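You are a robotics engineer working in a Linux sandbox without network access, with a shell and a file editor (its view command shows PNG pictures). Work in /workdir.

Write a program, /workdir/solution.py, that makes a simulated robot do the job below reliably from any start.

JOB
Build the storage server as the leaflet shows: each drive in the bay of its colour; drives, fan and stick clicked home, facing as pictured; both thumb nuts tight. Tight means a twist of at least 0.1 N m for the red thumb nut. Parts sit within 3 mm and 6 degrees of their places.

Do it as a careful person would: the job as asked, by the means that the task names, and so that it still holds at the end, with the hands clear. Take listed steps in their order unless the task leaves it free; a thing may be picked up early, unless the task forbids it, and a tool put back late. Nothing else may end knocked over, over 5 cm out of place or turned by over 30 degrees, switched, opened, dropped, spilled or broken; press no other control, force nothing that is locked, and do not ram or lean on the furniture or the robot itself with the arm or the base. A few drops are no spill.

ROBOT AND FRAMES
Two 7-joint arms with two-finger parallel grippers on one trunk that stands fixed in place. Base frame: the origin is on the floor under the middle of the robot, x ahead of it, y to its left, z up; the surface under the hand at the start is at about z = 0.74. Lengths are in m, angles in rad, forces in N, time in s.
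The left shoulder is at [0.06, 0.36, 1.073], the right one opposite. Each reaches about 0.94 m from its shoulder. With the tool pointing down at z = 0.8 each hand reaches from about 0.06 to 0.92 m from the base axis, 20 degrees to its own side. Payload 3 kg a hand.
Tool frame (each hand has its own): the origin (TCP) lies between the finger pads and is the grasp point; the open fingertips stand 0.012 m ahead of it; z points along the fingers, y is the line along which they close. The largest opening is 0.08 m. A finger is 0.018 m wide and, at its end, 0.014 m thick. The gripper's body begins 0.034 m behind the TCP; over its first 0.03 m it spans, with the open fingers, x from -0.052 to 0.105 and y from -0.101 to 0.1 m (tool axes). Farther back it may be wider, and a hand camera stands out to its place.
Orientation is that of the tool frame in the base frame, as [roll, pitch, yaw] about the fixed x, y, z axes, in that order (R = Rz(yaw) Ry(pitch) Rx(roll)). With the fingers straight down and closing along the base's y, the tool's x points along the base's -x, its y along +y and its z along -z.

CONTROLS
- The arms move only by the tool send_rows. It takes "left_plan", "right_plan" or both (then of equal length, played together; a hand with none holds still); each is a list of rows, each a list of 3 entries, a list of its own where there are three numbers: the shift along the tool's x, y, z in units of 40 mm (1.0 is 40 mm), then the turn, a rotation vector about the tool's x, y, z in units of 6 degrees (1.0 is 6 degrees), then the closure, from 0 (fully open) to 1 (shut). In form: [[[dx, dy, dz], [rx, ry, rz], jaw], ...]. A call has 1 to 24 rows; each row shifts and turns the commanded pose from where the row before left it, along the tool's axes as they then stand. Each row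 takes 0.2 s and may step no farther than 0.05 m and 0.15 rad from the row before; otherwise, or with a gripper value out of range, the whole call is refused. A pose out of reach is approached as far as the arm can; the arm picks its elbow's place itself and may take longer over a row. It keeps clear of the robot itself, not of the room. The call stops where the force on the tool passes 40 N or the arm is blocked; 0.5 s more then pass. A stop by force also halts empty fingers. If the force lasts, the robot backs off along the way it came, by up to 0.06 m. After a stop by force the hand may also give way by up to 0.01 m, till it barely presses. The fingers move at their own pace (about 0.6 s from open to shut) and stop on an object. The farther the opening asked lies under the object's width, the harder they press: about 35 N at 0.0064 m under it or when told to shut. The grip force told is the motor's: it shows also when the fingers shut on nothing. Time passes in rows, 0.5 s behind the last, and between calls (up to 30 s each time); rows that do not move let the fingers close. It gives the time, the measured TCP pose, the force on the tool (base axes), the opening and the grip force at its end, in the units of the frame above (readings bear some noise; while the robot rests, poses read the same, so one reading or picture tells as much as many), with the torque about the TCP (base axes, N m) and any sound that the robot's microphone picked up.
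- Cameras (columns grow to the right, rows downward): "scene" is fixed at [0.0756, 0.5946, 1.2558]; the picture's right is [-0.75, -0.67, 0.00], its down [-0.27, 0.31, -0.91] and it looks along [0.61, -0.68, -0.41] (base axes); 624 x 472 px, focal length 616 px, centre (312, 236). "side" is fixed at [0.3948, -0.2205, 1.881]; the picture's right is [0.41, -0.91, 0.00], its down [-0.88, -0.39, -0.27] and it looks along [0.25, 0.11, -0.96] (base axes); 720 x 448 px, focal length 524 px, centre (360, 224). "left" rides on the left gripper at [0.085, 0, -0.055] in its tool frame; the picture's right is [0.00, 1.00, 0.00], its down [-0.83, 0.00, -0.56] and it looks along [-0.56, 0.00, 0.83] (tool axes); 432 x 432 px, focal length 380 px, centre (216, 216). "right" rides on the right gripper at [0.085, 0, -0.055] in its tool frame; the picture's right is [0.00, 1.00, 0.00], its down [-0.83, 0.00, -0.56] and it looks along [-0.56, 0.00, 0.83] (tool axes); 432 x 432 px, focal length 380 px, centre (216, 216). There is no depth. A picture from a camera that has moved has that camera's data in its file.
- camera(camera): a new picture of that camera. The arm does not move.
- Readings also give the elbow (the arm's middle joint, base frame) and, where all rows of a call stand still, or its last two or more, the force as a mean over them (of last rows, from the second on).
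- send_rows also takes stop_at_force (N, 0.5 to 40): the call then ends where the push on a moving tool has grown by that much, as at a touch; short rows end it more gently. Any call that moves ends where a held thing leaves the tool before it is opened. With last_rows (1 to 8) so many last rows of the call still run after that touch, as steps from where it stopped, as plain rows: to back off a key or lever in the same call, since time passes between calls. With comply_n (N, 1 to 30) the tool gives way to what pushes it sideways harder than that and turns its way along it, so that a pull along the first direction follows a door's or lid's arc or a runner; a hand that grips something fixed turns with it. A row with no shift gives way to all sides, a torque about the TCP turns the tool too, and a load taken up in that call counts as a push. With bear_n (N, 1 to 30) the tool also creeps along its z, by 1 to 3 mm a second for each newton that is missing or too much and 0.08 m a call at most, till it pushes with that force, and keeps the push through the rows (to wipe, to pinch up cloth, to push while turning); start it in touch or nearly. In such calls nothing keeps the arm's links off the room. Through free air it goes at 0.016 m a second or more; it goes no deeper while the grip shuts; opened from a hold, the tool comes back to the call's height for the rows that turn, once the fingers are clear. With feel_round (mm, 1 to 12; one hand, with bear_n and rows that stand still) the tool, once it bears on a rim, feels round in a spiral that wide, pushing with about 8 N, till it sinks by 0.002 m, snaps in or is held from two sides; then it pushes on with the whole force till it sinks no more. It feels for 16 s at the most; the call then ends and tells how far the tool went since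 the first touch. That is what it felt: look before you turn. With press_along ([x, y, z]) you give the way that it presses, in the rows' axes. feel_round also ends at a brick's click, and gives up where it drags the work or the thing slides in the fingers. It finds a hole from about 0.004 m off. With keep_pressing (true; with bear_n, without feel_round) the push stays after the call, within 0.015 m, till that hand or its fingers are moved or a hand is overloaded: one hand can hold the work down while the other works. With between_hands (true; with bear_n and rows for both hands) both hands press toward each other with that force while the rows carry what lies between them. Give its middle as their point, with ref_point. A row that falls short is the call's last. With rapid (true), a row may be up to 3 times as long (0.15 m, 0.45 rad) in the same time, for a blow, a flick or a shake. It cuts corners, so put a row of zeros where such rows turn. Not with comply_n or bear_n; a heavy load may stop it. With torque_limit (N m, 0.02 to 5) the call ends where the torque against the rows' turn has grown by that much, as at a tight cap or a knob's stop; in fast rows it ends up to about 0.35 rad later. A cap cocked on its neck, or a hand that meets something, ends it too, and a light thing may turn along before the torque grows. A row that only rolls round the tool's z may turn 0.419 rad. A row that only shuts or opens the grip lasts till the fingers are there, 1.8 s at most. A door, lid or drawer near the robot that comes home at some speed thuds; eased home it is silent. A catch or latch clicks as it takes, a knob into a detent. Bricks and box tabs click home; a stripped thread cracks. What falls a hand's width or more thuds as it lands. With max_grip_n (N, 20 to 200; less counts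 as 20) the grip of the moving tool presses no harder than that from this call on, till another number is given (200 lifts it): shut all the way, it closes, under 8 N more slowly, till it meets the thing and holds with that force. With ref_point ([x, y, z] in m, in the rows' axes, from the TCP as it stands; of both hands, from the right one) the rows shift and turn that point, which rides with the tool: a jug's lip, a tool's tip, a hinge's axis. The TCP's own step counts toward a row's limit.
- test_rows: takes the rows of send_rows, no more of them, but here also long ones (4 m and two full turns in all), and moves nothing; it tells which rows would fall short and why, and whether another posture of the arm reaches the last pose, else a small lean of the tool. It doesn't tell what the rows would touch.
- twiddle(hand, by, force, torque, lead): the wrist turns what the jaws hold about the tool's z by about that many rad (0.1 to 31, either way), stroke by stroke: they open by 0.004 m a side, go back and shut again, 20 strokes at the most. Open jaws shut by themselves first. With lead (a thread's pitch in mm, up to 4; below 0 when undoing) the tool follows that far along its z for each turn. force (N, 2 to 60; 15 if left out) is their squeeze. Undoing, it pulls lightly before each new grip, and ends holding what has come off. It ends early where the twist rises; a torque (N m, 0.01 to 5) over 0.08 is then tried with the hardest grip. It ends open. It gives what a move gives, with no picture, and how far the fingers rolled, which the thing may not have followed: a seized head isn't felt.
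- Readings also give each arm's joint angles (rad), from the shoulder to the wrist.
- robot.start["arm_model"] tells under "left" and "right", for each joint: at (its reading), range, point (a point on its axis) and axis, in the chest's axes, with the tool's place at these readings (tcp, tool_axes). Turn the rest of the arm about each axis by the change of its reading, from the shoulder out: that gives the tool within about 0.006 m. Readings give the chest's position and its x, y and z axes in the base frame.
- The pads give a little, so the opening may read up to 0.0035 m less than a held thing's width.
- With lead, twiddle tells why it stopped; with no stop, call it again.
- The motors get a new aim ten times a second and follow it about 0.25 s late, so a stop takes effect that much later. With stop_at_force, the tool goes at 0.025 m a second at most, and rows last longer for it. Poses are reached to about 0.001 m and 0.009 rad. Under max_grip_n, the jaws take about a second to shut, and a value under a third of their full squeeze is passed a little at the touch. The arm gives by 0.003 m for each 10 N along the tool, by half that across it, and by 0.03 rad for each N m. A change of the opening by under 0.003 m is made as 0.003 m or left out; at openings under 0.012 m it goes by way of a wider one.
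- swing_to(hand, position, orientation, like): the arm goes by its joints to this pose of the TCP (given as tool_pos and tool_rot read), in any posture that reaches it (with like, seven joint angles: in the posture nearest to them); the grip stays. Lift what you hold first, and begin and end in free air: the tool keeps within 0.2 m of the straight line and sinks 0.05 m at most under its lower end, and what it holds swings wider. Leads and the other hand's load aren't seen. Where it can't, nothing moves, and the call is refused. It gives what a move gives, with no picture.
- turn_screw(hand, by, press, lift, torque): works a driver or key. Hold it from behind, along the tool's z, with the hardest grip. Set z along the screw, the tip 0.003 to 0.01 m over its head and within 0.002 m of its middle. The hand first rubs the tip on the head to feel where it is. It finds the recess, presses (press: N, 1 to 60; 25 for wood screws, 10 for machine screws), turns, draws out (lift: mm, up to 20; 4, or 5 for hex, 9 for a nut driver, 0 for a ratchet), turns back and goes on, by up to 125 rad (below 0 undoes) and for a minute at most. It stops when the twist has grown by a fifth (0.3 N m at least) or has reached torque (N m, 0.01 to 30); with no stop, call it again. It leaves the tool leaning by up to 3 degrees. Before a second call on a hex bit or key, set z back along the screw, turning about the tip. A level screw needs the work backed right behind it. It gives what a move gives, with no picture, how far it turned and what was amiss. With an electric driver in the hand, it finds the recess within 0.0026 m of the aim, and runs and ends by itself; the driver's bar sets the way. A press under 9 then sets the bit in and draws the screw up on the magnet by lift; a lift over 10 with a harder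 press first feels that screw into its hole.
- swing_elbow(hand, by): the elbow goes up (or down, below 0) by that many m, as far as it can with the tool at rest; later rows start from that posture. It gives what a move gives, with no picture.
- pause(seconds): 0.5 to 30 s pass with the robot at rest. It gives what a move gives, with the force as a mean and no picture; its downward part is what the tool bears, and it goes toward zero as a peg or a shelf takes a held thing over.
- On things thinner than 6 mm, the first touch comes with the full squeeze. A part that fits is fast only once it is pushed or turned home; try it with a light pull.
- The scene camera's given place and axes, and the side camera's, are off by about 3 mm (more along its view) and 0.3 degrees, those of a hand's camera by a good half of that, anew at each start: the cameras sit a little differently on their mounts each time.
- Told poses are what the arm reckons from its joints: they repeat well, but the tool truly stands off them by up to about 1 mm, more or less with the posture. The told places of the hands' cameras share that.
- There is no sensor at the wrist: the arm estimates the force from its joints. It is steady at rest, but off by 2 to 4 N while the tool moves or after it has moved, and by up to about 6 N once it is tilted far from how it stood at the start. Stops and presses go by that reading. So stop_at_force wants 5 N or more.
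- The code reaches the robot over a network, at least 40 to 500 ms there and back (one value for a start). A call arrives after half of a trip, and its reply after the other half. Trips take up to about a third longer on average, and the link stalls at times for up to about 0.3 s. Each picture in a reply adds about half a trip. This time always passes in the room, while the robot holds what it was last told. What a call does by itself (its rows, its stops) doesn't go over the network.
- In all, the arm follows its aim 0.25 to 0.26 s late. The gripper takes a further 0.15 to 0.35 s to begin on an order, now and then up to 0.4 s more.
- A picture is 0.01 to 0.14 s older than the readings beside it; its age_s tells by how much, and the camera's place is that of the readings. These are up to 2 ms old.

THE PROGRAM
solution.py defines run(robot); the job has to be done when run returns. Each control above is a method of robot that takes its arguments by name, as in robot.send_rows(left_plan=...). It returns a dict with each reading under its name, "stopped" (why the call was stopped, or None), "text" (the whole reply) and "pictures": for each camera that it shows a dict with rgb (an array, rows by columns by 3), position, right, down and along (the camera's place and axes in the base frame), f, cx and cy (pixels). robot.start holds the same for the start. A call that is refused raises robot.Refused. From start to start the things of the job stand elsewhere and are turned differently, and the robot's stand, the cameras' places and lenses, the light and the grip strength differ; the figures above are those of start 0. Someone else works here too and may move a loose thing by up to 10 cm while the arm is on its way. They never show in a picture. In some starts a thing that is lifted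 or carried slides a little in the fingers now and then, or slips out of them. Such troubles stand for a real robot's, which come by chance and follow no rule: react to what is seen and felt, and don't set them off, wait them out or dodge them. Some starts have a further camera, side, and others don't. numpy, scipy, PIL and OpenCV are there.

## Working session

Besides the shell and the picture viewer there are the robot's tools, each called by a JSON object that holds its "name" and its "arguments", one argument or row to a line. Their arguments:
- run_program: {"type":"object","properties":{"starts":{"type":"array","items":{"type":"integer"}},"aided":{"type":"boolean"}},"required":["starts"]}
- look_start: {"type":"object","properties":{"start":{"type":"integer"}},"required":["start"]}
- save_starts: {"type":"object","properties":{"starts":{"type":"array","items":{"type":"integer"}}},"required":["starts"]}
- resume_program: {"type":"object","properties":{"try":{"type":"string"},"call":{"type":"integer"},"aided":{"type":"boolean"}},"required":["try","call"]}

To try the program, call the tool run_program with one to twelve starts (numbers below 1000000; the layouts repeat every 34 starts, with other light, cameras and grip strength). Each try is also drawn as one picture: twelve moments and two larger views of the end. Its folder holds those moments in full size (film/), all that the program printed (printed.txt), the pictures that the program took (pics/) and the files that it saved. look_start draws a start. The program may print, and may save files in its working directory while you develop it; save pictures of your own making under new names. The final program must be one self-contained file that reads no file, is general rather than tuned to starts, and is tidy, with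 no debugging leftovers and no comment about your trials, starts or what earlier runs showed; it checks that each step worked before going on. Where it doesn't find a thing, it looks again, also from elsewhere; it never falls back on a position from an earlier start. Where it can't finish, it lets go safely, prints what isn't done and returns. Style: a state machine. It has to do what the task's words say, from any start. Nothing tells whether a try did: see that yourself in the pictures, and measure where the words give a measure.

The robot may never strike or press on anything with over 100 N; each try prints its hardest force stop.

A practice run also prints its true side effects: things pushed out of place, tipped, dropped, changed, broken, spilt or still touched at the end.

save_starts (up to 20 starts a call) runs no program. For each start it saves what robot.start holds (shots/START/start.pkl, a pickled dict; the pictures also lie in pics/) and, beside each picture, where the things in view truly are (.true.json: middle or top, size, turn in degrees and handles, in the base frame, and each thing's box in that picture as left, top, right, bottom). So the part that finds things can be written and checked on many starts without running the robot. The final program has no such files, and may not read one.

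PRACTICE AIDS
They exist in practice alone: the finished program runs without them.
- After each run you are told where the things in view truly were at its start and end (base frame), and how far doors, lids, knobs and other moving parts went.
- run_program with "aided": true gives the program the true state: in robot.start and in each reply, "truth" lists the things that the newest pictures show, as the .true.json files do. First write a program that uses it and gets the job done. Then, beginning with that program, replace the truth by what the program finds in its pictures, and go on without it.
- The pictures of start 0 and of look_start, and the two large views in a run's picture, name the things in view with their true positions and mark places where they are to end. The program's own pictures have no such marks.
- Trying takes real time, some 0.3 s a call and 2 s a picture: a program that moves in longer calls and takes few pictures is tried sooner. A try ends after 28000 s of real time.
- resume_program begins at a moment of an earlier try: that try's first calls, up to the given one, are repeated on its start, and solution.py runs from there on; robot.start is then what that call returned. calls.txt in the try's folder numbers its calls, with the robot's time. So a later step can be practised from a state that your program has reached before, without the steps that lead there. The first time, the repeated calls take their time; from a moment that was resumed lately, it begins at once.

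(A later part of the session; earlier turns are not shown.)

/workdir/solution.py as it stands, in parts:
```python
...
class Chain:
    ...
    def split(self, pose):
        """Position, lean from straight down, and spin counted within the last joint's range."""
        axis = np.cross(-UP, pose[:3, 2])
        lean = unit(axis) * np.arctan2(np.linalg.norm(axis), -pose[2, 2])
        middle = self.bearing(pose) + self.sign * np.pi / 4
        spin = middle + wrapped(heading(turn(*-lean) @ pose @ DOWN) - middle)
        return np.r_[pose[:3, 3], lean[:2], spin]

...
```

```bash
cd /workdir && cmp solution.py final_v52.py && echo "solution.py is the tested file" && python - <<'E'
import numpy as np, cv2, glob
# chassis, filter, near panel, far panel, lid, red, yellow, green, blue, fan, nut, nut, stick : x y z turn
D={1170:"604 -29 812 -89;617 56 816 -89;564 -30 819 -89;670 -28 819 -89;618 -29 886 91;617 19 820 -89;618 -13 820 -88;618 -45 820 -89;619 -77 820 -89;620 -116 808 -89;616 88 883 0;620 -146 883 0;541 -116 789 -88",
1171:"596 -129 812 -91;612 -44 817 -91;559 -129 819 -91;661 -130 819 -91;611 -130 886 -91;611 -81 820 -91;610 -113 820 -91;610 -145 820 -91;609 -177 820 -91;609 -216 808 -91;612 -12 883 0;608 -246 883 0;531 -214 789 -91",
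1172:"653 -81 812 -88;665 5 816 -88;613 -83 819 -88;722 -79 819 -88;667 -81 886 92;665 -32 820 -88;667 -64 820 -88;668 -96 820 -88;669 -128 820 -88;670 -167 808 -88;663 37 883 0;672 -197 883 0;592 -168 789 -88",
1173:"651 -180 812 -92;669 -95 816 -92;610 -178 819 -92;716 -183 819 -92;665 -180 886 88;667 -132 820 -92;665 -164 820 -92;664 -196 820 -93;663 -228 820 -93;661 -267 808 -92;670 -63 883 0;660 -297 883 0;583 -262 789 -93",
1174:"650 -132 812 -87;659 -47 816 -87;609 -135 819 -87;718 -129 819 -87;664 -131 886 93;661 -83 820 -87;663 -115 820 -87;665 -147 820 -87;666 -179 820 -87;668 -218 808 -87;658 -15 883 0;670 -248 883 0;590 -220 789 -87",
1175:"601 -80 812 -91;617 5 816 -91;564 -80 819 -91;670 -81 819 -91;616 -80 886 89;616 -32 820 -91;616 -64 820 -91;615 -96 820 -91;615 -128 820 -91;614 -167 808 -91;617 37 883 0;614 -197 883 0;536 -164 789 -91",
1176:"603 -128 812 -90;618 -43 816 -90;566 -128 819 -90;672 -128 819 -90;617 -127 886 -90;617 -80 820 -90;617 -112 820 -90;617 -144 820 -90;617 -176 820 -90;617 -215 808 -90;617 -11 883 0;617 -245 883 0;539 -213 789 -90",
1177:"654 -76 812 -90;669 8 816 -91;616 -76 819 -90;719 -77 819 -90;668 -76 886 -90;668 -28 820 -90;668 -60 820 -90;667 -92 820 -90;667 -124 820 -90;667 -163 808 -91;669 41 883 0;667 -193 883 0;588 -161 789 -90",
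1178:"649 -80 812 -92;667 5 816 -92;612 -79 819 -92;716 -82 819 -92;663 -80 886 -92;665 -32 820 -92;664 -64 820 -92;663 -96 820 -92;662 -128 820 -92;660 -167 808 -92;667 37 883 0;659 -197 883 0;581 -162 789 -92",
1179:"650 -134 812 -90;665 -50 816 -90;610 -134 819 -90;719 -135 819 -90;665 -135 886 90;665 -87 820 -90;664 -119 820 -90;664 -151 820 -91;664 -183 820 -90;664 -222 808 -91;665 -18 883 0;663 -252 883 0;585 -219 789 -91"}
names="filter near far lid red yellow green blue fan nut nut stick".split()
seat=np.array([(-85,0,816),(0,-53,819),(0,53,819),(0,0,886),(-48,0,820),(-16,0,820),(16,0,820),(48,0,820),(87,0,808),(-117,0,883),(117,0,883),(85,-79,789)],float)
for s,t in D.items():
    a=np.array([r.split() for r in t.split(';')],float); z=a[1:,0]+1j*a[1:,1]
    way=(z[10]-z[9])/abs(z[10]-z[9]); loc=(z-(z[9]+z[10])/2)/way
    err=np.linalg.norm(np.c_[loc.real,loc.imag,a[1:,2]]-seat,axis=1)
    ang=[abs((a[1+k,3]-a[0,3]+p/2)%p-p/2) for k,n in enumerate(names) if n!='nut' for p in [180 if n=='lid' else 360]]
    print(s,'worst %.1f mm (%s), %.0f deg'%(err.max(),names[err.argmax()],max(ang)),'| twiddles',open(f'runs/067_start{s}/calls.txt').read().count('twiddle'))
ims=[cv2.resize(cv2.imread(sorted(glob.glob(f'runs/067_start{s}/film/*.png'))[-1]),(390,295)) for s in D]
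cv2.imwrite('tmp/a.png',np.vstack([np.hstack((ims+[0*ims[0]]*2)[k:k+4]) for k in (0,4,8)]))
E
```

```text
solution.py is the tested file
1170 worst 1.0 mm (near), 1 deg | twiddles 6
1171 worst 2.2 mm (near), 0 deg | twiddles 6
1172 worst 1.9 mm (far), 0 deg | twiddles 6
1173 worst 2.1 mm (far), 1 deg | twiddles 6
1174 worst 2.2 mm (near), 0 deg | twiddles 6
1175 worst 1.6 mm (near), 0 deg | twiddles 6
1176 worst 2.0 mm (near), 0 deg | twiddles 6
1177 worst 2.1 mm (far), 1 deg | twiddles 6
1178 worst 2.1 mm (near), 0 deg | twiddles 6
1179 worst 2.1 mm (far), 1 deg | twiddles 6
```

View /workdir/tmp/a.png

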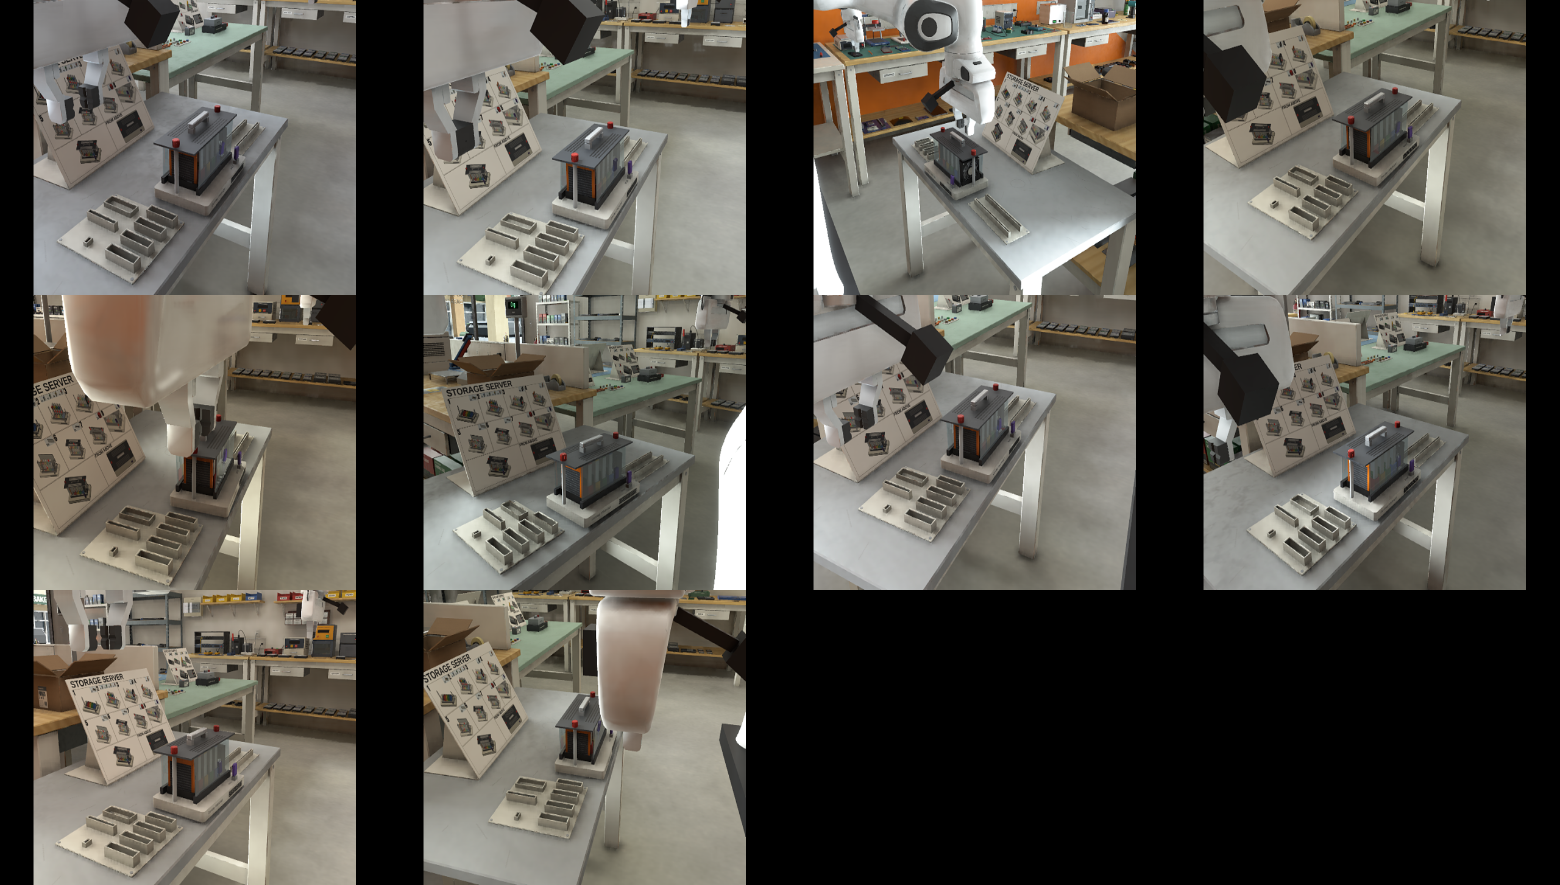

